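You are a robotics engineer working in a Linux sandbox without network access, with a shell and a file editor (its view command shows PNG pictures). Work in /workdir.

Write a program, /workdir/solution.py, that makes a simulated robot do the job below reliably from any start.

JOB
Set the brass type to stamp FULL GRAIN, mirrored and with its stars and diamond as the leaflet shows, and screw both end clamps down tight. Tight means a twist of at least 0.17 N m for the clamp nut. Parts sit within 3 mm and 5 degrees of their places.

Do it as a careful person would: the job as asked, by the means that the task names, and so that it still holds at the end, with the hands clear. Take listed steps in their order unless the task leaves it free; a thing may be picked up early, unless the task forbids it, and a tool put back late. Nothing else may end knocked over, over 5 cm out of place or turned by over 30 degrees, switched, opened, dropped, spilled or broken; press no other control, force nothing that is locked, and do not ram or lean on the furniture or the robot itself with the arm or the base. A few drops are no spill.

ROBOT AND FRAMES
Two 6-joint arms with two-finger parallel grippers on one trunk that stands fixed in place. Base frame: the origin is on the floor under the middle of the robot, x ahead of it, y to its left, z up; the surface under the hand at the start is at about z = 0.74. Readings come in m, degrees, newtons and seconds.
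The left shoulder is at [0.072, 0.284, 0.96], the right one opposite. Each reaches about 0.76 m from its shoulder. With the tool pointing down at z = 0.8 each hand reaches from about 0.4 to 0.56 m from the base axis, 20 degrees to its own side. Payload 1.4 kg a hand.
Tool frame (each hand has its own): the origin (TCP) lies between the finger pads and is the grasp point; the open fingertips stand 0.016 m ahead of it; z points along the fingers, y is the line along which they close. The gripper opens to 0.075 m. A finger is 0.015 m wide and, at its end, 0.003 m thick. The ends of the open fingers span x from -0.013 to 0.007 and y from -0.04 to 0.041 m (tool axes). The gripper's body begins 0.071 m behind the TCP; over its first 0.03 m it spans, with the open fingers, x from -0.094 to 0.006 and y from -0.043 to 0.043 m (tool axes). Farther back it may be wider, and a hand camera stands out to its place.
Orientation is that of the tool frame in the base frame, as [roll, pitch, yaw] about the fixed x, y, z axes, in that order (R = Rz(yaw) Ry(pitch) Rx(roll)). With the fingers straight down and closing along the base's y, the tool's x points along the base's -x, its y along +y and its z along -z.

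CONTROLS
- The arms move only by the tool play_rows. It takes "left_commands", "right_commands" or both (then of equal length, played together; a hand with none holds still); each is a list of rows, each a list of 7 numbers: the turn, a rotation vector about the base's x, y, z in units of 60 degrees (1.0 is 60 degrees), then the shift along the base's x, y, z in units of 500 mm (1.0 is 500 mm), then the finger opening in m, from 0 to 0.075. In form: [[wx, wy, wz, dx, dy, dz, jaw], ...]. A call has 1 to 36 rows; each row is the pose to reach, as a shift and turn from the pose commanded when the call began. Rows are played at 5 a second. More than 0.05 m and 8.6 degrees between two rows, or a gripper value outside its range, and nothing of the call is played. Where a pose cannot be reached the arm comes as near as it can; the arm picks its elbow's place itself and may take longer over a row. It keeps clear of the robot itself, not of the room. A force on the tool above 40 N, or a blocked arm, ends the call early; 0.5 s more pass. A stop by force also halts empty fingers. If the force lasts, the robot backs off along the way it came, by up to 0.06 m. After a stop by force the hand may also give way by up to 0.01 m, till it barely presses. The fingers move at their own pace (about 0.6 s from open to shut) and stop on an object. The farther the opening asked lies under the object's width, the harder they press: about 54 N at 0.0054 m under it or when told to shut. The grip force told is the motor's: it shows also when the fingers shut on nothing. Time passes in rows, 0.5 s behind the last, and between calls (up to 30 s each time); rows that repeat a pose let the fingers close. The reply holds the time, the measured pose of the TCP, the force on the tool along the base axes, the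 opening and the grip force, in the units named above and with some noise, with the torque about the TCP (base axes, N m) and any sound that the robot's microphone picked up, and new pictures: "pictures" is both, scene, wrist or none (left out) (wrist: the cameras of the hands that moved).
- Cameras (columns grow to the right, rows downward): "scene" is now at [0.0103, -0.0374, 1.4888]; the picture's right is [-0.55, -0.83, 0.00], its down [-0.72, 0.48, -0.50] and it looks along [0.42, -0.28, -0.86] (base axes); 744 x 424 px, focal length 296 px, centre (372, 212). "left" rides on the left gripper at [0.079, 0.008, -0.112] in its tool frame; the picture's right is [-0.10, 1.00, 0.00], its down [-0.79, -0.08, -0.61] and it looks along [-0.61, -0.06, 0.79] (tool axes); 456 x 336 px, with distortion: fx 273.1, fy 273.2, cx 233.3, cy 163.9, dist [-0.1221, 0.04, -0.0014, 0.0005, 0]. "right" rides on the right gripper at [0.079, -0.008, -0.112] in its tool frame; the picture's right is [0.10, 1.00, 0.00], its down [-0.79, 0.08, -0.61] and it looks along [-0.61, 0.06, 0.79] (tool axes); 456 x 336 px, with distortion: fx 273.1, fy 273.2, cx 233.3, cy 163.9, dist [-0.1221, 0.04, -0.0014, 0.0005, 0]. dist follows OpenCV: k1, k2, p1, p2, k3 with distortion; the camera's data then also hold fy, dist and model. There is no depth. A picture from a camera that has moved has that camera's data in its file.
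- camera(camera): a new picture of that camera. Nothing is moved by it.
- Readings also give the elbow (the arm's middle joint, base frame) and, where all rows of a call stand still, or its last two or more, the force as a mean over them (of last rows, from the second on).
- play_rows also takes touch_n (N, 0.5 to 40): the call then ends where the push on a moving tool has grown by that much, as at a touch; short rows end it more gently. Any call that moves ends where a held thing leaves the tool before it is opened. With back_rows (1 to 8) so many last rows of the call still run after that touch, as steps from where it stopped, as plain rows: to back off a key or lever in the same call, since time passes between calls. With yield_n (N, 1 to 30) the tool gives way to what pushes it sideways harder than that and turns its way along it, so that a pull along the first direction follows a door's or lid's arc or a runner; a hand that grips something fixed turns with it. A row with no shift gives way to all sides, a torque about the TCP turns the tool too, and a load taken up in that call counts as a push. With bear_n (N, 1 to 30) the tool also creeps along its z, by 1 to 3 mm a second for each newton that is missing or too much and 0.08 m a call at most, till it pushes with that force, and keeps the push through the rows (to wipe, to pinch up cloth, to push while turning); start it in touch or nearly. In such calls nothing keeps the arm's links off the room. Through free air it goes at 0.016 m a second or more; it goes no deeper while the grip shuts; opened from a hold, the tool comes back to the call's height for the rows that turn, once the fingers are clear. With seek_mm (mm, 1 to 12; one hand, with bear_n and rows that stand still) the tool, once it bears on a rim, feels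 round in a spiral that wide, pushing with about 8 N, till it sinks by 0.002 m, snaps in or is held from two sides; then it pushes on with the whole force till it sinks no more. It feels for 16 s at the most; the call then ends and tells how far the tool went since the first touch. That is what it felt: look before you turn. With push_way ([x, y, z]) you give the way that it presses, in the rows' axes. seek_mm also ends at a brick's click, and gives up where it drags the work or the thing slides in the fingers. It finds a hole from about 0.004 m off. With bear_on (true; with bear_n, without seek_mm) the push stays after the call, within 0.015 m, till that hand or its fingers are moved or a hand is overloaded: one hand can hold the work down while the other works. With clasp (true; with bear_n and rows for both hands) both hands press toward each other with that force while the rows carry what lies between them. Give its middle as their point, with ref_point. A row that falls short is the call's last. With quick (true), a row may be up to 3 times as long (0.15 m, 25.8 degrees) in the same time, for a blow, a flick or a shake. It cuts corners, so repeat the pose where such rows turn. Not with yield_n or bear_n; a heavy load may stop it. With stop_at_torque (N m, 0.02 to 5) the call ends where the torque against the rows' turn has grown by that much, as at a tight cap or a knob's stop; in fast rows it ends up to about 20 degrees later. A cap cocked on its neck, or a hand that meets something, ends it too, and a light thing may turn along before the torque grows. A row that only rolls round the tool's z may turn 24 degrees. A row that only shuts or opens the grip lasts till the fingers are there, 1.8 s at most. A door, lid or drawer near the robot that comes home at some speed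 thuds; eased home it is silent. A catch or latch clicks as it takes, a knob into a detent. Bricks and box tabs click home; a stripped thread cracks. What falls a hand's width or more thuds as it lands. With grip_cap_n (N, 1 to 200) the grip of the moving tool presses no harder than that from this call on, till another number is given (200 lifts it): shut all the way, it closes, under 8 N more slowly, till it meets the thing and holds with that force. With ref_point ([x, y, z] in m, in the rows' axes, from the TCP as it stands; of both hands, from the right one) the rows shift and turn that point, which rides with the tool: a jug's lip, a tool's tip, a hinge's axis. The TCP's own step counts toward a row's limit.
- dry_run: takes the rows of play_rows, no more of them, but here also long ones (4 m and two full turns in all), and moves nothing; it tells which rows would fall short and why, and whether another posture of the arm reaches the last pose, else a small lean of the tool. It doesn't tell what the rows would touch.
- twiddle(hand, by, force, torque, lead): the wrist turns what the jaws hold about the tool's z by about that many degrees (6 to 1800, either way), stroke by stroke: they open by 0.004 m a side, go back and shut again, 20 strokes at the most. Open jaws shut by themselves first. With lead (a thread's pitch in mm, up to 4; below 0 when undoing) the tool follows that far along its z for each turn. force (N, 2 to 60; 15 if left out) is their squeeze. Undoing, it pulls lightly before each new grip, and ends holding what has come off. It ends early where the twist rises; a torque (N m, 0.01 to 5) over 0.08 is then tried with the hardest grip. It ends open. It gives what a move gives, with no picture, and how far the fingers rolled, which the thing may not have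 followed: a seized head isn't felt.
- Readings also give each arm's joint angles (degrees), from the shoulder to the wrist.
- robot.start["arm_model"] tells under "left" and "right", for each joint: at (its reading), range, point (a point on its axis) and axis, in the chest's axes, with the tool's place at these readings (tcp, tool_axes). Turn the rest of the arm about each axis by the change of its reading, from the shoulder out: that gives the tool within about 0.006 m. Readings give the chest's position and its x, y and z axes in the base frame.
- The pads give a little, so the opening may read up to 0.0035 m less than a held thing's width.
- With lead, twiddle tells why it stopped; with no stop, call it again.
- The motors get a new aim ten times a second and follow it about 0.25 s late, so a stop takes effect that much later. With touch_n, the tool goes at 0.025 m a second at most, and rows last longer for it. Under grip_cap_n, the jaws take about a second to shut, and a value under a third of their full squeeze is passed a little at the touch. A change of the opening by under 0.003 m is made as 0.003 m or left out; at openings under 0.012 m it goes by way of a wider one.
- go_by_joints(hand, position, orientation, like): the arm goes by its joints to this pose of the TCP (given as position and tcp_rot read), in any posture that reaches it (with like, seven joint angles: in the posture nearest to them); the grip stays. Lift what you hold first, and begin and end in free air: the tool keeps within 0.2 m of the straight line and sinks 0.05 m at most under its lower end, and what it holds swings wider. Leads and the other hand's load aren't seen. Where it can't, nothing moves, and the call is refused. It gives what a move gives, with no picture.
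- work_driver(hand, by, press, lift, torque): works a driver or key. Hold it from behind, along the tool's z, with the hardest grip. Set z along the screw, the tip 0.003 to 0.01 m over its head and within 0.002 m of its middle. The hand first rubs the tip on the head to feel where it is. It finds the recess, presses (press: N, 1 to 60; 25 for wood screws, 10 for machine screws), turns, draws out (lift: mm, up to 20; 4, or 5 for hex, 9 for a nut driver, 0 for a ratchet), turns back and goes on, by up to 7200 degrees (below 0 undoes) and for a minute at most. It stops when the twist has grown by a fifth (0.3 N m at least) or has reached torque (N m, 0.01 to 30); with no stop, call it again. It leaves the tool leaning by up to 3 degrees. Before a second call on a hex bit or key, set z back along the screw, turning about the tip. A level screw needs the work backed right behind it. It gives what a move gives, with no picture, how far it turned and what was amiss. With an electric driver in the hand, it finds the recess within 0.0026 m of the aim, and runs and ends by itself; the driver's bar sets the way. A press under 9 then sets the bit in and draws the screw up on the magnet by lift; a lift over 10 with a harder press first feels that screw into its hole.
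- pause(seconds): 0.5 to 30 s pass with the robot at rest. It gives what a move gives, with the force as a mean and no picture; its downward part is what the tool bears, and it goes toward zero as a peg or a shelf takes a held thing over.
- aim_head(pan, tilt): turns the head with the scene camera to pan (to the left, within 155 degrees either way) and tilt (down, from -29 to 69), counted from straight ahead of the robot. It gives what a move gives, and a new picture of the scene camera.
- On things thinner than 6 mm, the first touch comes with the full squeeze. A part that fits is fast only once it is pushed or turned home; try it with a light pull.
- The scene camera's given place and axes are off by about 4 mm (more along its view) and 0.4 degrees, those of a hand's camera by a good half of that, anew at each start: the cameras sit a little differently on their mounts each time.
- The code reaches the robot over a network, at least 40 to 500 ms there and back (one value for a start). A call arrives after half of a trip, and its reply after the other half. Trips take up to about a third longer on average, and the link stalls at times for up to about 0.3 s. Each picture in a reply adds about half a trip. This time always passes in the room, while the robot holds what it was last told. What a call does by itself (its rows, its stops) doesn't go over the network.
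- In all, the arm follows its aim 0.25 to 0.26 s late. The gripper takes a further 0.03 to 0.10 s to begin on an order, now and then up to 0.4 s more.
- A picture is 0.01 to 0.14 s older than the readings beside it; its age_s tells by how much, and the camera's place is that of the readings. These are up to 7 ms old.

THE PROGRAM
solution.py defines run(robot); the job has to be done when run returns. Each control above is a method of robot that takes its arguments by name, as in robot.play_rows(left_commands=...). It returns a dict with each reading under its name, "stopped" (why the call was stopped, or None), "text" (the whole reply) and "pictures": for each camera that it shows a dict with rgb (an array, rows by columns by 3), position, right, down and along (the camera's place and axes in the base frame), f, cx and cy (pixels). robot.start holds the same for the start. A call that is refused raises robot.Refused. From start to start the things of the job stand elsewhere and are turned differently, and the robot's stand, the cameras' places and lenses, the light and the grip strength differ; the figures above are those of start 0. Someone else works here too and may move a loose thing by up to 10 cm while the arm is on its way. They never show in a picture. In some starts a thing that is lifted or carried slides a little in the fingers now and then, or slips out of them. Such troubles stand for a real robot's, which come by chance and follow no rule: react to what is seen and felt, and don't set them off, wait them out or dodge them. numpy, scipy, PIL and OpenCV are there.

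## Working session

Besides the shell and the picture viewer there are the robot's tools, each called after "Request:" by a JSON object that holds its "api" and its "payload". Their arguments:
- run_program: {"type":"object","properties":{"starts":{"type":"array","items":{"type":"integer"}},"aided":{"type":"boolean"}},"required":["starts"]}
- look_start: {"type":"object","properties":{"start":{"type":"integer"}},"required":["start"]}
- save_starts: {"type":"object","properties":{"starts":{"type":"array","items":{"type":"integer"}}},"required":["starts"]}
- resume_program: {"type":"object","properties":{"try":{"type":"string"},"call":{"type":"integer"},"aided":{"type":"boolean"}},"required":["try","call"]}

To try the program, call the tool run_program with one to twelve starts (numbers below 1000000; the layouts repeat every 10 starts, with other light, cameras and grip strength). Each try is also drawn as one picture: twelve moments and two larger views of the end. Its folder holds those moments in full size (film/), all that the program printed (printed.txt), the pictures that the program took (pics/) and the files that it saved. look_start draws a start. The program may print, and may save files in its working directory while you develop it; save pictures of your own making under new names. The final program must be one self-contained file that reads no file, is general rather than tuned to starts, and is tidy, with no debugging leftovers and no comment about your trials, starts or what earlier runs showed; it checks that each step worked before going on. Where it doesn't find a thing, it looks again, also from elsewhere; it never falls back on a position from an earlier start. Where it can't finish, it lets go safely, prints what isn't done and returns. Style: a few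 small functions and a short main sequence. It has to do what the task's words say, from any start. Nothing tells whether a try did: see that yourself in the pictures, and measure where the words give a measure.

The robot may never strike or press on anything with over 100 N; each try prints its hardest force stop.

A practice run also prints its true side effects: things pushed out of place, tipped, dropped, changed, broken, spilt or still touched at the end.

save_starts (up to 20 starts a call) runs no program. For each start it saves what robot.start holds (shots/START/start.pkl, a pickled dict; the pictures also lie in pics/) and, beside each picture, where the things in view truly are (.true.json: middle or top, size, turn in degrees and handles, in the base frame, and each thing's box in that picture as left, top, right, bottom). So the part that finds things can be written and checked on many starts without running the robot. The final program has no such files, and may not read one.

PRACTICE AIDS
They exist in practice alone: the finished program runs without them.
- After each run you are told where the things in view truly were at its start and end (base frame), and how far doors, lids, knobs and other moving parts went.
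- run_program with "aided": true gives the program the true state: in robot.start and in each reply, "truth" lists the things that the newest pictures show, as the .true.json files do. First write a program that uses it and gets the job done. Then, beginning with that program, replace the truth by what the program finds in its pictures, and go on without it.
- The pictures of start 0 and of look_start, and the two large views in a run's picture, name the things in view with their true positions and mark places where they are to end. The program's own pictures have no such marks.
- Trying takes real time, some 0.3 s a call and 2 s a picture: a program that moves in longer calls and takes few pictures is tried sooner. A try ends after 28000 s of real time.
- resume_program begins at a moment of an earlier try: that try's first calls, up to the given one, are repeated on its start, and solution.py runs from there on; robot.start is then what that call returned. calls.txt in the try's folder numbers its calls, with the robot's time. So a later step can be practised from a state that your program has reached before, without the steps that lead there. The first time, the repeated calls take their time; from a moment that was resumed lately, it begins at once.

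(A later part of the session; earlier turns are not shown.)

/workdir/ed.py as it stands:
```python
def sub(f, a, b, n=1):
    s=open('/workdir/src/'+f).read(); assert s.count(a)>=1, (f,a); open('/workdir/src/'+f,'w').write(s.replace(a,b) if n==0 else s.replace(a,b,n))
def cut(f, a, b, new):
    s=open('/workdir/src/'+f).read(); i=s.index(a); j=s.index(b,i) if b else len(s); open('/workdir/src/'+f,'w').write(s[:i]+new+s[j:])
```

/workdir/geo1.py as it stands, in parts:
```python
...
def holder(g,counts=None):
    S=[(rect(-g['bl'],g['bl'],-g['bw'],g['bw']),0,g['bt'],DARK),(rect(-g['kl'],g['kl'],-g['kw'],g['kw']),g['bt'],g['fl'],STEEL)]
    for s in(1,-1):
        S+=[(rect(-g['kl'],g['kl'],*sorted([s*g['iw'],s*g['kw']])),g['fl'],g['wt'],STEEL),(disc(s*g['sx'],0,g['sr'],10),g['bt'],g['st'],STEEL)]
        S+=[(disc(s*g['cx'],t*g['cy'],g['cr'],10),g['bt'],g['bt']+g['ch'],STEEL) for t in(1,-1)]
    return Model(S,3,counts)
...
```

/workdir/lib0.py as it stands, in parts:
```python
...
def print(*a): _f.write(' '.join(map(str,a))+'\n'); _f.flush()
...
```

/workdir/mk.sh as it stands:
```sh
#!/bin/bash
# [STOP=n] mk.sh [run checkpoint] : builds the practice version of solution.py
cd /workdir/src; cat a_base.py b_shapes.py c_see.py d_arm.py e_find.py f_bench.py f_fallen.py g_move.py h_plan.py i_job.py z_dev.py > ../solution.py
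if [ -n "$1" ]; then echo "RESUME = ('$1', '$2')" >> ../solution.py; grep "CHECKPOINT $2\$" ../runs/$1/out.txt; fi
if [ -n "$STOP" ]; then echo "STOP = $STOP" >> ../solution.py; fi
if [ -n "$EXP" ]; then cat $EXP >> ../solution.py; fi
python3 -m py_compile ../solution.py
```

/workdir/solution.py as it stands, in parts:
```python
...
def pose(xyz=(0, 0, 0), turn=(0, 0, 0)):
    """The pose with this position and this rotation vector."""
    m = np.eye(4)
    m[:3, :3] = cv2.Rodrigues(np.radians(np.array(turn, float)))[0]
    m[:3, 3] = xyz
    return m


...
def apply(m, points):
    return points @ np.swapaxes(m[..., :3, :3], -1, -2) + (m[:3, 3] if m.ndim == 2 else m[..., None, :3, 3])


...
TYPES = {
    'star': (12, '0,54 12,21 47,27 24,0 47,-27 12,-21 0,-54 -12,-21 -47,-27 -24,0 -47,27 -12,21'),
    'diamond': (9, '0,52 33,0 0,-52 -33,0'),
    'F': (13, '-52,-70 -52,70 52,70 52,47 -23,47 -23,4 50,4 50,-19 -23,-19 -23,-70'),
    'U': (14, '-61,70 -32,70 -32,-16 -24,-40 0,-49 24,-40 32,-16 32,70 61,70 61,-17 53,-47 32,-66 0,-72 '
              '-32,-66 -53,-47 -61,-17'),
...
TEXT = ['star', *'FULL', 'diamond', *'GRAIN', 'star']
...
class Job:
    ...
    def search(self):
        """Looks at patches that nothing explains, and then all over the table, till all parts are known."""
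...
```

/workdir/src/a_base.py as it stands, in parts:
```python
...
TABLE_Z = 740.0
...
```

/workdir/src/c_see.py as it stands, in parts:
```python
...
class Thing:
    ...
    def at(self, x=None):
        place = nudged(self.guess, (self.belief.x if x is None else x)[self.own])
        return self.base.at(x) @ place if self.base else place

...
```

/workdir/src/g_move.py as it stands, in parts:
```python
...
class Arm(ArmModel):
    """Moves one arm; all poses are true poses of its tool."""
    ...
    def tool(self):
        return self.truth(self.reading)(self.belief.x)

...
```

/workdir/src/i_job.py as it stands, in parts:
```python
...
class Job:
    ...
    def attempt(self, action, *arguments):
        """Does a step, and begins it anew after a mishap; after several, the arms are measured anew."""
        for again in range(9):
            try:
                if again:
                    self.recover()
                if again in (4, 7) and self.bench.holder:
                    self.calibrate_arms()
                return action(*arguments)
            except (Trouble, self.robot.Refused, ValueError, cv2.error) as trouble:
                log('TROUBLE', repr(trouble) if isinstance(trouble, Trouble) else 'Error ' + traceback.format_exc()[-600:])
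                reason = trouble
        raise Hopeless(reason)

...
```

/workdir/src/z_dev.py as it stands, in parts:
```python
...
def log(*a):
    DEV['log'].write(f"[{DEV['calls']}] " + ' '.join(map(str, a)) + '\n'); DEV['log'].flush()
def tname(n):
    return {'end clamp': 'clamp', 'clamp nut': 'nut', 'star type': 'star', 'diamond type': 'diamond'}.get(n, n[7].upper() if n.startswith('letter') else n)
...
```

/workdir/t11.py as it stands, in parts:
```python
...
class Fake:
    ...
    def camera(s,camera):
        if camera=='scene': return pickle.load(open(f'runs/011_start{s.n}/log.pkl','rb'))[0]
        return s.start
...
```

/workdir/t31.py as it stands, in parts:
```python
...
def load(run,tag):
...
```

View /workdir/v/a.png

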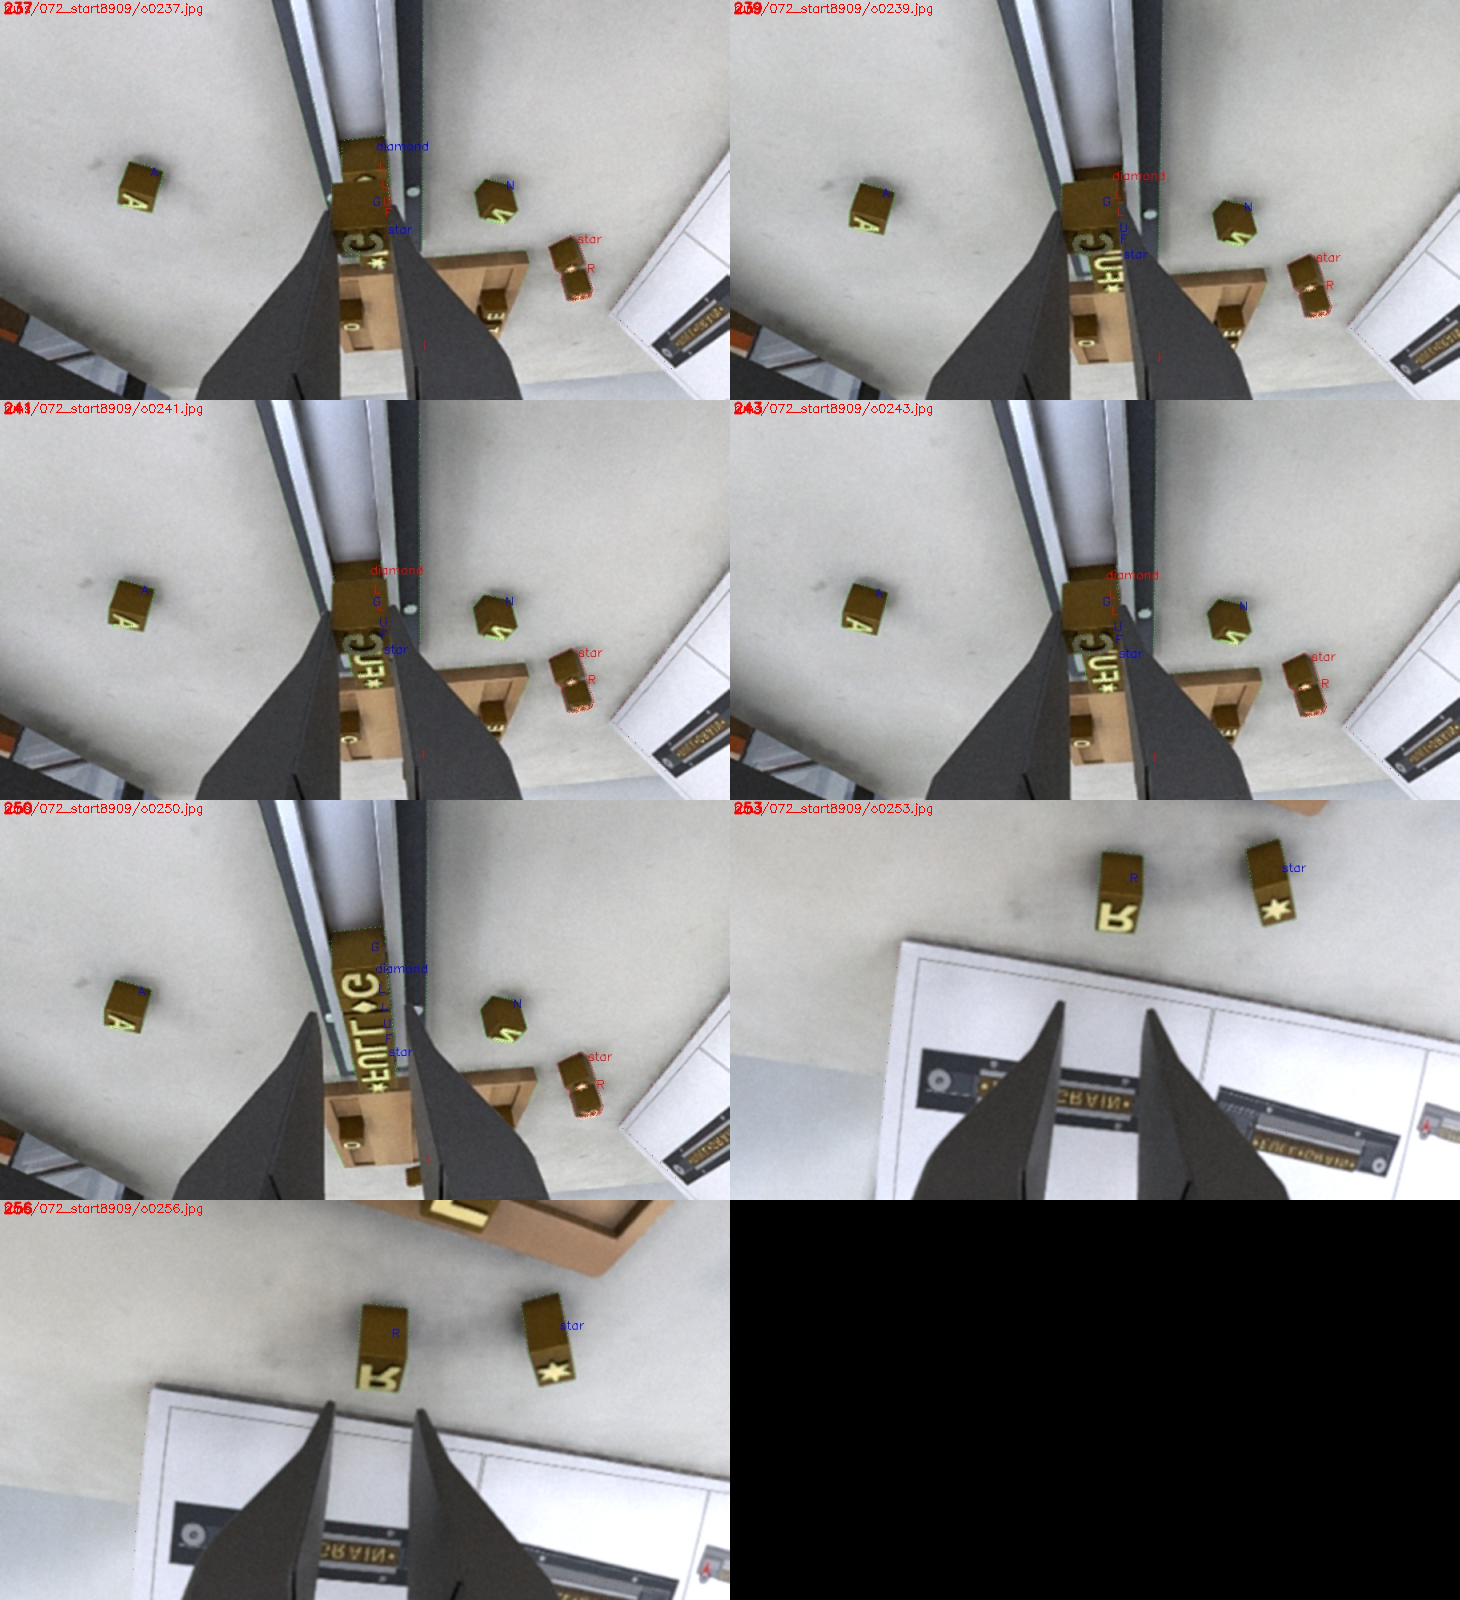

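```bash
cd /workdir; cat > src/x_row.py <<'P'
_play = Arm.play
def play(arm, readings, **options):
    _play(arm, readings, **options)
    H = arm.bench.holder.at()
    if arm.tool[2, 3] < TABLE_Z + 100 and abs((inv(H) @ arm.tool)[1, 3]) < 20:
        r = arm.robot.camera(camera='scene'); r2 = arm.robot.camera(camera=arm.side)
        T = {(t['name'], round(t['centre'][1], 2)): t for t in r['truth'] + r2['truth'] if t['centre'][2] > .78 and 'type' in t['name']}
        log('ROW', (inv(H) @ arm.tool)[:3, 3], ' '.join(f"{tname(t['name'])}:{1000 * t['centre'][1]:.0f}/{1000 * t['centre'][2]:.0f}/t{t['tilt']}" for t in sorted(T.values(), key=lambda t: t['centre'][1])))
Arm.play = play
P
STOP=7 EXP=x_row.py ./mk.sh 072_start8909 6
```

```text
[202] CHECKPOINT 6
```

Request:
{"api": "resume_program", "payload": {"try": "072_start8909", "call": 202, "aided": true}}

```text
start 8909: the program ran to its end; ended at 513 s after 58 calls; force stops 0; side effects: none; picture: runs/073_start8909/film.png
truly, at the start (base frame, m): star type middle [0.613, -0.129, 0.752], turned 134.0 degrees; letter f type middle [0.381, -0.212, 0.752], turned -94.0 degrees; letter l type middle [0.354, -0.114, 0.752], turned -10.0 degrees; letter l type middle [0.538, -0.357, 0.752], turned -114.0 degrees; diamond type middle [0.621, 0.113, 0.752], turned 149.0 degrees; letter g type middle [0.572, 0.042, 0.752], turned -166.0 degrees; letter r type middle [0.636, -0.18, 0.752], turned -79.0 degrees; letter a type middle [0.333, -0.014, 0.752], turned -124.0 degrees; letter i type middle [0.49, -0.348, 0.752], turned 121.0 degrees; letter n type middle [0.546, -0.057, 0.752], turned 66.0 degrees; star type middle [0.616, -0.318, 0.752], turned -19.0 degrees; end clamp middle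 [0.427, 0.336, 0.757], turned -90.0 degrees; end clamp middle [0.505, 0.272, 0.757], turned -61.0 degrees; clamp nut middle [0.596, 0.179, 0.751], turned -20.0 degrees; clamp nut middle [0.398, 0.14, 0.751], turned -130.0 degrees; letter o type middle [0.438, -0.184, 0.761], turned -90.0 degrees
truly, at the end (base frame, m): star type middle [0.613, -0.129, 0.752], turned 134.0 degrees; letter f type middle [0.47, -0.032, 0.786], turned -91.0 degrees; letter u type middle [0.47, -0.019, 0.786], turned -91.0 degrees; letter l type middle [0.47, 0.008, 0.786], turned -91.0 degrees; letter l type middle [0.47, -0.005, 0.786], turned -91.0 degrees; diamond type middle [0.47, 0.021, 0.786], turned 90.0 degrees; letter g type middle [0.47, 0.034, 0.786], turned -90.0 degrees; letter r type middle [0.636, -0.18, 0.752], turned -79.0 degrees; letter a type middle [0.333, -0.014, 0.752], turned -124.0 degrees; letter i type middle [0.49, -0.348, 0.752], turned 121.0 degrees; letter n type middle [0.546, -0.057, 0.752], turned 66.0 degrees; star type middle [0.47, -0.045, 0.786], turned 89.0 degrees; end clamp middle [0.505, 0.272, 0.757], turned -61.0 degrees; clamp nut middle [0.596, 0.179, 0.751], turned -20.0 degrees; clamp nut middle [0.398, 0.14, 0.751], turned -130.0 degrees; letter o type middle [0.438, -0.184, 0.761], turned -90.0 degrees
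 if tag == STOP: raise KeyError('stop')
                    ^^^^^^^^^^^^^^^^^^^^^^
KeyError: 'stop'
```

```bash
cd /workdir; grep -h "ROW\|slide\|\] down\|PLAN\|placed" runs/073_start8909/out.txt | cut -c1-170
```

```text
[202] PLAN G left merit 0.95 width 20 tilt 32 32 [ 7.74 -0.   21.14] [  -0.   -100.     -0.3     0.09    0.14  135.41]
[223] PLAN G left merit 0.76 width 20 tilt 20 20 [-6.07  0.   30.26] final
[240] ROW [-16.92   0.1   96.46] star:-45/786/t0 F:-32/786/t0 U:-19/786/t0 L:-5/786/t0 L:8/786/t0 diamond:21/786/t0 G:40/817/t1
[244] ROW [-17.01  -0.06  64.45] star:-45/786/t0 F:-32/786/t0 U:-19/786/t0 L:-5/786/t0 L:8/786/t0 diamond:21/786/t0 G:41/786/t0
[244] down [-1.73 -0.3  -0.3  -0.28 -0.07 -0.55] [-2.9, 0.1, 3.5]
[244] slide [-7.23 -0.3  -0.3  -0.28 -0.07 -0.55] [-2.9, 0.1, 3.5]
[247] ROW [-13.51  -0.27  64.4 ] star:-45/786/t0 F:-32/786/t0 U:-19/786/t0 L:-5/786/t0 L:8/786/t0 diamond:21/786/t0 G:39/786/t1
[247] slide [-3.72 -0.62 -0.35 -0.47 -0.08 -0.61] [-4.4, 2.9, 2.5]
[250] ROW [-10.11   0.01  64.78] star:-45/786/t0 F:-32/786/t0 U:-19/786/t0 L:-5/786/t0 L:8/786/t0 diamond:21/786/t0 G:36/786/t1
[250] slide [-0.32 -0.35  0.04 -0.48 -0.09 -0.71] [-2.5, 2.3, 0.8]
[253] ROW [-9.01 -0.3  65.41] star:-45/786/t0 F:-32/786/t0 U:-19/786/t0 L:-5/786/t0 L:8/786/t0 diamond:21/786/t0 G:34/786/t1
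[253] slide [ 0.83 -0.62  0.68 -0.38 -0.18 -0.77] [-3.4, 1.7, -0.2]
[256] ROW [-8.27  0.97 65.72] star:-45/786/t0 F:-32/786/t0 U:-19/786/t0 L:-5/786/t0 L:8/786/t0 diamond:21/786/t0 G:34/786/t0
[259] ROW [-8.54  0.75 93.26] star:-45/786/t0 F:-32/786/t0 U:-19/786/t0 L:-5/786/t0 L:8/786/t0 diamond:21/786/t0 G:34/786/t0
[260] placed True [ 0.02  0.04  0.01  0.24 -0.    0.28]
```

```bash
cd /workdir; ./mk.sh; cat > t62.py <<'P'
import re,glob,numpy as np,solution as S
from solution import *
rows=[]
vec=lambda s:np.array(s.split(),float)
for f in sorted(glob.glob('runs/06[49]_start*/out.txt')+glob.glob('runs/072_start*/out.txt')):
    T=open(f).read(); m=re.search(r'PROOF \[\] \[(.*)\]',T)
    if not m: continue
    off=np.array(m.group(1).split(','),float); gap=.2*('072' in f[:9])
    for k in range(1,12):
        sec=T.split(f'CHECKPOINT {k}\n')[1].split(f'CHECKPOINT {k+1}\n')[0]
        plan_=re.findall(r'PLAN (\w+) (\w+) merit ([-\d.]+) width \d+ tilt (\d+) (\d+) \[(.*?)\] final',sec)[-1]
        h=vec(re.findall(r'in hand \w+ \[(.*?)\]',sec)[-1]); P=pose(h[:3],h[3:]); w=TYPES[TEXT[k]][0]/2
        e=np.linspace(16,-11,55); pts=np.vstack([np.c_[np.full(55,7.),e*0,e],np.c_[np.interp(e,(-11,16),(-28.3,-3.5)),e*0,e]])
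        q=apply(inv(P),pts); q=q[q[:,2]<21.3]
        rows.append((off[k-1]-off[k]+gap,TEXT[k],f[5:18],round(q[:,0].max()-w,1),round(-q[:,0].min()-w,1),plan_[1:]))
rows.sort(key=lambda r:-r[0])
for r in rows[:14]: print(round(r[0],1),*r[1:])
for n in 'diamond','I':
    print(n,[(round(float(r[0]),1),float(r[3]),float(r[4])) for r in rows if r[1]==n])
P
python3 t62.py
```

```text
1.7 I 072_start8787 11.4 -1.9 ('left', '0.07', '40', '40', ' 9.91 -0.   27.13')
1.6 diamond 069_start7909 9.3 -0.8 ('left', '0.06', '40', '40', ' 9.91 -0.   27.13')
1.5 diamond 072_start8909 8.3 -0.4 ('left', '0.06', '40', '40', ' 9.91 -0.   27.13')
1.4 N 072_start8010 -3.1 7.4 ('right', '1.02', '4', '4', '-1.77  0.   28.32')
1.4 R 072_start8909 -2.1 2.5 ('left', '0.89', '12', '12', '-5.91  0.   28.82')
1.3 star 072_start8454 10.4 -2.1 ('right', '1.00', '4', '4', ' 4.21  0.   27.9 ')
1.2 I 072_start8343 -2.6 17.0 ('left', '0.15', '12', '12', '-8.84  0.   28.2 ')
1.2 N 072_start8909 5.3 -3.3 ('right', '0.70', '28', '28', ' 0.43  0.   29.  ')
1.1 star 069_start7010 -2.4 8.7 ('right', '0.97', '0', '0', '-4.    0.   28.15')
1.1 G 072_start8565 -2.4 3.8 ('right', '0.83', '28', '28', ' 0.45 -0.   28.53')
1.0 I 064_start5010 8.2 -0.2 ('right', '0.22', '16', '16', ' 1.91  0.   29.4 ')
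1.0 F 064_start5121 -2.3 6.4 ('right', '0.80', '8', '8', '-2.52  0.   28.68')
1.0 I 072_start8121 7.9 -0.9 ('left', '0.16', '12', '12', ' 6.22 -0.   30.29')
0.9 star 072_start8010 8.7 -3.2 ('right', '1.00', '4', '4', ' 2.77  0.   28.39')
diamond [(1.6, 9.3, -0.8), (1.5, 8.3, -0.4), (0.4, 8.7, -1.5), (0.3, -2.1, 8.2), (0.3, 11.1, -2.2), (0.3, 9.3, -1.6), (0.2, 11.4, -3.0), (0.1, 9.0, -2.0), (0.1, 9.0, -2.3), (0.0, -1.0, 8.1), (0.0, 8.7, -0.3), (0.0, -0.6, 8.1), (0.0, -1.5, 10.4), (0.0, 8.7, -3.4), (0.0, 9.0, -2.4), (0.0, 8.4, -0.9), (0.0, -2.9, 12.2), (-0.1, 8.1, -1.4), (-0.1, 10.3, -3.1), (-0.1, 9.5, -3.3), (-0.1, 8.7, -0.9), (-0.1, 10.6, -2.6), (-0.1, 9.8, -0.7), (-0.1, 10.2, -2.1), (-0.2, -3.9, 11.0), (-0.2, 8.6, -2.7), (-0.2, -1.7, 7.3), (-0.3, 9.5, -2.3), (-0.4, -2.0, 8.7)]
I [(1.7, 11.4, -1.9), (1.2, -2.6, 17.0), (1.0, 8.2, -0.2), (1.0, 7.9, -0.9), (0.8, 8.4, -0.3), (0.5, -2.3, 9.9), (0.4, -1.7, 12.5), (0.3, -2.2, 16.1), (0.2, 11.6, -2.0), (0.2, 9.9, -1.3), (0.1, 12.0, -1.6), (0.1, 9.2, -0.6), (0.1, 10.2, -2.8), (0.1, 9.0, -1.8), (0.0, 8.9, -1.1), (0.0, 11.3, -1.2), (0.0, 12.8, -2.9), (-0.1, 10.4, -0.2), (-0.1, -1.4, 8.6), (-0.1, 12.4, -2.0), (-0.2, -2.2, 9.8), (-0.2, 10.7, -1.9), (-0.2, -1.3, 8.0), (-0.3, 9.8, -2.2), (-0.4, 9.9, -2.7), (-0.4, -3.1, 10.5), (-0.4, 12.2, -2.8), (-0.4, 7.8, -0.6), (-0.4, -2.3, 8.5)]
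```

```bash
cd /workdir; python3 - <<'P'
from ed import *
sub('i_job.py','''            except (Trouble, self.robot.Refused, ValueError, cv2.error) as trouble:
''','''            except Hopeless:
                raise
            except Exception as trouble:
''')
P
./mk.sh
```

```text
(no output)
```

Request:
{"api": "save_starts", "payload": {"starts": [6060,6061,6062,6063,6064,6065,6066,6067,6068,6069,6070,6071,6072,6073,6074,6075,6076,6077,6078,6079]}}

```text
shots/6060: start.pkl, pics/000_scene.true.json, pics/000_right.true.json, pics/000_left.true.json
shots/6061: start.pkl, pics/000_scene.true.json, pics/000_right.true.json, pics/000_left.true.json
shots/6062: start.pkl, pics/000_scene.true.json, pics/000_right.true.json, pics/000_left.true.json
shots/6063: start.pkl, pics/000_scene.true.json, pics/000_right.true.json, pics/000_left.true.json
shots/6064: start.pkl, pics/000_scene.true.json, pics/000_right.true.json, pics/000_left.true.json
shots/6065: start.pkl, pics/000_scene.true.json, pics/000_right.true.json, pics/000_left.true.json
shots/6066: start.pkl, pics/000_scene.true.json, pics/000_right.true.json, pics/000_left.true.json
shots/6067: start.pkl, pics/000_scene.true.json, pics/000_right.true.json, pics/000_left.true.json
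shots/6068: start.pkl, pics/000_scene.true.json, pics/000_right.true.json, pics/000_left.true.json
shots/6069: start.pkl, pics/000_scene.true.json, pics/000_right.true.json, pics/000_left.true.json
shots/6070: start.pkl, pics/000_scene.true.json, pics/000_right.true.json, pics/000_left.true.json
shots/6071: start.pkl, pics/000_scene.true.json, pics/000_right.true.json, pics/000_left.true.json
shots/6072: start.pkl, pics/000_scene.true.json, pics/000_right.true.json, pics/000_left.true.json
shots/6073: start.pkl, pics/000_scene.true.json, pics/000_right.true.json, pics/000_left.true.json
shots/6074: start.pkl, pics/000_scene.true.json, pics/000_right.true.json, pics/000_left.true.json
shots/6075: start.pkl, pics/000_scene.true.json, pics/000_right.true.json, pics/000_left.true.json
shots/6076: start.pkl, pics/000_scene.true.json, pics/000_right.true.json, pics/000_left.true.json
shots/6077: start.pkl, pics/000_scene.true.json, pics/000_right.true.json, pics/000_left.true.json
shots/6078: start.pkl, pics/000_scene.true.json, pics/000_right.true.json, pics/000_left.true.json
shots/6079: start.pkl, pics/000_scene.true.json, pics/000_right.true.json, pics/000_left.true.json
```

Request:
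{"api": "save_starts", "payload": {"starts": [6080,6081,6082,6083,6084,6085,6086,6087,6088,6089,6090,6091,6092,6093,6094,6095,6096,6097,6098,6099]}}

```text
shots/6080: start.pkl, pics/000_scene.true.json, pics/000_right.true.json, pics/000_left.true.json
shots/6081: start.pkl, pics/000_scene.true.json, pics/000_right.true.json, pics/000_left.true.json
shots/6082: start.pkl, pics/000_scene.true.json, pics/000_right.true.json, pics/000_left.true.json
shots/6083: start.pkl, pics/000_scene.true.json, pics/000_right.true.json, pics/000_left.true.json
shots/6084: start.pkl, pics/000_scene.true.json, pics/000_right.true.json, pics/000_left.true.json
shots/6085: start.pkl, pics/000_scene.true.json, pics/000_right.true.json, pics/000_left.true.json
shots/6086: start.pkl, pics/000_scene.true.json, pics/000_right.true.json, pics/000_left.true.json
shots/6087: start.pkl, pics/000_scene.true.json, pics/000_right.true.json, pics/000_left.true.json
shots/6088: start.pkl, pics/000_scene.true.json, pics/000_right.true.json, pics/000_left.true.json
shots/6089: start.pkl, pics/000_scene.true.json, pics/000_right.true.json, pics/000_left.true.json
shots/6090: start.pkl, pics/000_scene.true.json, pics/000_right.true.json, pics/000_left.true.json
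shots/6091: start.pkl, pics/000_scene.true.json, pics/000_right.true.json, pics/000_left.true.json
shots/6092: start.pkl, pics/000_scene.true.json, pics/000_right.true.json, pics/000_left.true.json
shots/6093: start.pkl, pics/000_scene.true.json, pics/000_right.true.json, pics/000_left.true.json
shots/6094: start.pkl, pics/000_scene.true.json, pics/000_right.true.json, pics/000_left.true.json
shots/6095: start.pkl, pics/000_scene.true.json, pics/000_right.true.json, pics/000_left.true.json
shots/6096: start.pkl, pics/000_scene.true.json, pics/000_right.true.json, pics/000_left.true.json
shots/6097: start.pkl, pics/000_scene.true.json, pics/000_right.true.json, pics/000_left.true.json
shots/6098: start.pkl, pics/000_scene.true.json, pics/000_right.true.json, pics/000_left.true.json
shots/6099: start.pkl, pics/000_scene.true.json, pics/000_right.true.json, pics/000_left.true.json
```

Request:
{"api": "save_starts", "payload": {"starts": [6100,6101,6102,6103,6104,6105,6106,6107,6108,6109,6110,6111,6112,6113,6114,6115,6116,6117,6118,6119]}}

```text
shots/6100: start.pkl, pics/000_scene.true.json, pics/000_right.true.json, pics/000_left.true.json
shots/6101: start.pkl, pics/000_scene.true.json, pics/000_right.true.json, pics/000_left.true.json
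shots/6102: start.pkl, pics/000_scene.true.json, pics/000_right.true.json, pics/000_left.true.json
shots/6103: start.pkl, pics/000_scene.true.json, pics/000_right.true.json, pics/000_left.true.json
shots/6104: start.pkl, pics/000_scene.true.json, pics/000_right.true.json, pics/000_left.true.json
shots/6105: start.pkl, pics/000_scene.true.json, pics/000_right.true.json, pics/000_left.true.json
shots/6106: start.pkl, pics/000_scene.true.json, pics/000_right.true.json, pics/000_left.true.json
shots/6107: start.pkl, pics/000_scene.true.json, pics/000_right.true.json, pics/000_left.true.json
shots/6108: start.pkl, pics/000_scene.true.json, pics/000_right.true.json, pics/000_left.true.json
shots/6109: start.pkl, pics/000_scene.true.json, pics/000_right.true.json, pics/000_left.true.json
shots/6110: start.pkl, pics/000_scene.true.json, pics/000_right.true.json, pics/000_left.true.json
shots/6111: start.pkl, pics/000_scene.true.json, pics/000_right.true.json, pics/000_left.true.json
shots/6112: start.pkl, pics/000_scene.true.json, pics/000_right.true.json, pics/000_left.true.json
shots/6113: start.pkl, pics/000_scene.true.json, pics/000_right.true.json, pics/000_left.true.json
shots/6114: start.pkl, pics/000_scene.true.json, pics/000_right.true.json, pics/000_left.true.json
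shots/6115: start.pkl, pics/000_scene.true.json, pics/000_right.true.json, pics/000_left.true.json
shots/6116: start.pkl, pics/000_scene.true.json, pics/000_right.true.json, pics/000_left.true.json
shots/6117: start.pkl, pics/000_scene.true.json, pics/000_right.true.json, pics/000_left.true.json
shots/6118: start.pkl, pics/000_scene.true.json, pics/000_right.true.json, pics/000_left.true.json
shots/6119: start.pkl, pics/000_scene.true.json, pics/000_right.true.json, pics/000_left.true.json
```

```bash
cd /workdir && ls && wc -l src/*.py && cat fin.sh mk.sh && ls runs | tail -30
```

```text
__pycache__
body.py
cal0.py
cal1.py
cal2.py
cal3.py
dev.py
ds
dump.py
ed.py
fin.sh
geo1.py
geo2.py
gl1.py
gl2.py
glyphs.pkl
hp.pkl
kin.py
lg.sh
lib0.py
mk.sh
mo.sh
mont.py
old
out.txt
ov.sh
pics
replay.py
rp
rp2.py
rp3.py
rp4.py
rp5.py
rp_057_start2054
rp_057_start2077
rp_057_start2088
rp_059_start3134
rp_059_start3145
rp_059_start3156
rp_059_start3167
rp_062_start4343
rp_062_start4565
rp_062_start4676
runs
runs_005_start12.pkl
runs_005_start5.pkl
safe_053.py
seg0.py
shots
solution.py
src
start0
starts.pkl
t0.py
t1.py
t10.py
t11.py
t12.py
t13.py
t14.py
t15.py
t16.py
t17.py
t18.py
t19.py
t2.py
t20.py
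t21.py
t22.py
t23.py
t24.py
t25.py
t26.py
t27.py
t28.py
t29.py
t3.py
t30.py
t31.py
t32.py
t33.py
t34.py
t35.py
t36.py
t37.py
t38.py
t39.py
t4.py
t40.py
t41.py
t42.py
t43.py
t44.py
t45.py
t46.py
t47.py
t48.py
t49.py
t5.py
t50.py
t51.py
t52.py
t53.py
t54.py
t55.py
t56.py
t57.py
t58.py
t59.py
t6.py
t60.py
t61.py
t62.py
t7.py
t8.py
t9.py
truths.pkl
v
vis0.py
zoom.py
   130 src/a_base.py
   222 src/b_shapes.py
   276 src/c_see.py
    90 src/d_arm.py
   113 src/e_find.py
   194 src/f_bench.py
    79 src/f_fallen.py
   175 src/g_move.py
   193 src/h_plan.py
   432 src/i_job.py
    34 src/x_dbg.py
    20 src/x_drop.py
    30 src/x_drop2.py
    32 src/x_exp.py
    11 src/x_marks.py
    18 src/x_nut.py
     4 src/x_pop.py
     9 src/x_row.py
    20 src/x_seek.py
    17 src/x_settle.py
    59 src/x_survey.py
   111 src/z_dev.py
  2269 total
#!/bin/bash
# builds the final solution.py
cd /workdir/src; python3 - <<'P'
import re
parts=[open(f+'.py').read().strip('\n') for f in 'a_base b_shapes c_see d_arm e_find f_bench f_fallen g_move h_plan i_job'.split()]
s='\n\n\n'.join(parts)+'\n'
s=re.sub(r'(?m)^ *log\(.*\n','',s)
open('../solution.py','w').write(s)
P
cd ..; python3 -m py_compile solution.py; python3 -m pyflakes solution.py 2>/dev/null; wc -l solution.py; awk 'length>130' solution.py | wc -l
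#!/bin/bash
# [STOP=n] mk.sh [run checkpoint] : builds the practice version of solution.py
cd /workdir/src; cat a_base.py b_shapes.py c_see.py d_arm.py e_find.py f_bench.py f_fallen.py g_move.py h_plan.py i_job.py z_dev.py > ../solution.py
if [ -n "$1" ]; then echo "RESUME = ('$1', '$2')" >> ../solution.py; grep "CHECKPOINT $2\$" ../runs/$1/out.txt; fi
if [ -n "$STOP" ]; then echo "STOP = $STOP" >> ../solution.py; fi
if [ -n "$EXP" ]; then cat $EXP >> ../solution.py; fi
python3 -m py_compile ../solution.py
064_start5454
064_start5565
064_start5676
064_start5787
064_start5898
064_start5909
068_start5676
069_start7010
069_start7121
069_start7232
069_start7343
069_start7454
069_start7565
069_start7676
069_start7787
069_start7898
069_start7909
070_start7909
071_start7909
072_start8010
072_start8121
072_start8232
072_start8343
072_start8454
072_start8565
072_start8676
072_start8787
072_start8898
072_start8909
073_start8909
```

```bash
cd /workdir && cat t55.py && ls shots | wc -l
```

```text
import pickle,numpy as np,cv2,glob
S={}
for d in glob.glob('shots/*/start.pkl'): S[d.split('/')[1]]=pickle.load(open(d,'rb'))['pictures']
import os
if not os.path.exists('starts.pkl'):
    R={}
    for run in sorted(glob.glob('runs/0[56][0-9]_start*')):
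        n=run.split('start')[1]
        if int(n)<1000 or n in R or not os.path.exists(run+'/calls.pkl'): continue
        calls=pickle.load(open(run+'/calls.pkl','rb'))
        if len(calls)<600 or calls[0][2]['time']>1: continue
        R[n]=(calls[0][2],[r['pictures']['scene'] for nm,k,r in calls if nm=='camera' and k['camera']=='scene'][0])
    pickle.dump(R,open('starts.pkl','wb'))
for n,(s,_) in pickle.load(open('starts.pkl','rb')).items(): S[n]=s['pictures']
for cam in 'scene','left','right':
    rows=[]
    for n,p in S.items():
        im=p[cam]['rgb']; im=im[:200] if cam!='scene' else im[120:300,220:520]
        f=im.reshape(-1,3).astype(int); t=np.median(f[f.sum(1)>=np.percentile(f.sum(1),60)],0)
        rows.append((t.sum(),n,t.astype(int).tolist(),round(float((f.max(1)>=252).mean()),2)))
    rows.sort(reverse=True); print(cam,len(rows),[r[1:] for r in rows[:7]],'...',[r[1:] for r in rows[-3:]], 'median',rows[len(rows)//2][2])
155
```

```bash
cd /workdir && cat > t63.py <<'E'
import pickle,numpy as np,cv2,glob
S={}
for d in glob.glob('shots/6???/start.pkl'): S[d.split('/')[1]]=pickle.load(open(d,'rb'))['pictures']
print(len(S))
for cam in 'scene','left','right':
    rows=[]
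    for n,p in S.items():
        im=p[cam]['rgb']; full=im
        im=im[:200] if cam!='scene' else im[120:300,220:520]
        f=im.reshape(-1,3).astype(int); t=np.median(f[f.sum(1)>=np.percentile(f.sum(1),60)],0)
        g=cv2.cvtColor(full,cv2.COLOR_RGB2GRAY).astype(np.float32)
        hp=g-cv2.GaussianBlur(g,(0,0),1.5)
        noise=np.median(abs(hp))/max(g.mean(),1)*100
        gx=cv2.Sobel(cv2.GaussianBlur(g,(0,0),.6),-1,1,0); gy=cv2.Sobel(cv2.GaussianBlur(g,(0,0),.6),-1,0,1)
        g2=cv2.GaussianBlur(g,(0,0),2.5); hx=cv2.Sobel(g2,-1,1,0); hy=cv2.Sobel(g2,-1,0,1)
        sharp=np.percentile(np.hypot(gx,gy),99.5)/np.percentile(np.hypot(hx,hy),99.5)
        rows.append(dict(n=n,bright=t.sum(),rb=t[0]/max(t[2],1),gm=2*t[1]/(t[0]+t[2]),noise=noise,sharp=sharp))
    for k in 'bright','rb','gm','noise','sharp':
        r=sorted(rows,key=lambda r:r[k]); print(cam,k,'low',[(x['n'],round(float(x[k]),2)) for x in r[:3]],'med',round(float(r[len(r)//2][k]),2),'high',[(x['n'],round(float(x[k]),2)) for x in r[-3:]])
E
python3 t63.py
```

```text
120
scene bright low [('6056', 386.0), ('6046', 406.0), ('6119', 421.0)] med 549.0 high [('6023', 692.0), ('6101', 710.0), ('6060', 728.0)]
scene rb low [('6029', 0.96), ('6098', 0.97), ('6054', 1.02)] med 1.17 high [('6035', 1.28), ('6049', 1.29), ('6020', 1.31)]
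scene gm low [('6072', 0.98), ('6112', 0.99), ('6063', 0.99)] med 1.02 high [('6033', 1.05), ('6051', 1.05), ('6101', 1.07)]
scene noise low [('6020', 0.42), ('6078', 0.44), ('6110', 0.44)] med 0.7 high [('6041', 1.4), ('6084', 1.47), ('6119', 1.48)]
scene sharp low [('6045', 2.4), ('6012', 2.43), ('6002', 2.44)] med 2.71 high [('6043', 3.2), ('6070', 3.2), ('6021', 3.3)]
left bright low [('6045', 393.0), ('6100', 420.0), ('6108', 439.0)] med 563.0 high [('6009', 694.0), ('6016', 710.0), ('6104', 738.0)]
left rb low [('6093', 1.01), ('6039', 1.02), ('6111', 1.03)] med 1.2 high [('6100', 1.35), ('6003', 1.42), ('6033', 1.59)]
left gm low [('6033', 0.97), ('6067', 0.99), ('6071', 1.0)] med 1.02 high [('6040', 1.06), ('6110', 1.06), ('6039', 1.07)]
left noise low [('6071', 0.44), ('6105', 0.45), ('6104', 0.46)] med 0.8 high [('6114', 1.4), ('6018', 1.42), ('6003', 1.44)]
left sharp low [('6051', 1.82), ('6077', 1.9), ('6011', 1.93)] med 2.39 high [('6101', 2.75), ('6027', 2.78), ('6065', 2.84)]
right bright low [('6024', 425.0), ('6059', 425.0), ('6058', 438.0)] med 531.0 high [('6074', 664.0), ('6055', 666.0), ('6027', 680.0)]
right rb low [('6094', 1.04), ('6026', 1.08), ('6115', 1.08)] med 1.21 high [('6069', 1.42), ('6091', 1.45), ('6014', 1.55)]
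right gm low [('6104', 0.99), ('6091', 0.99), ('6022', 0.99)] med 1.03 high [('6062', 1.05), ('6031', 1.05), ('6114', 1.06)]
right noise low [('6096', 0.46), ('6016', 0.48), ('6054', 0.49)] med 0.8 high [('6030', 1.36), ('6108', 1.43), ('6056', 1.51)]
right sharp low [('6009', 1.92), ('6107', 1.94), ('6024', 1.96)] med 2.38 high [('6044', 2.77), ('6001', 2.8), ('6010', 2.82)]
```

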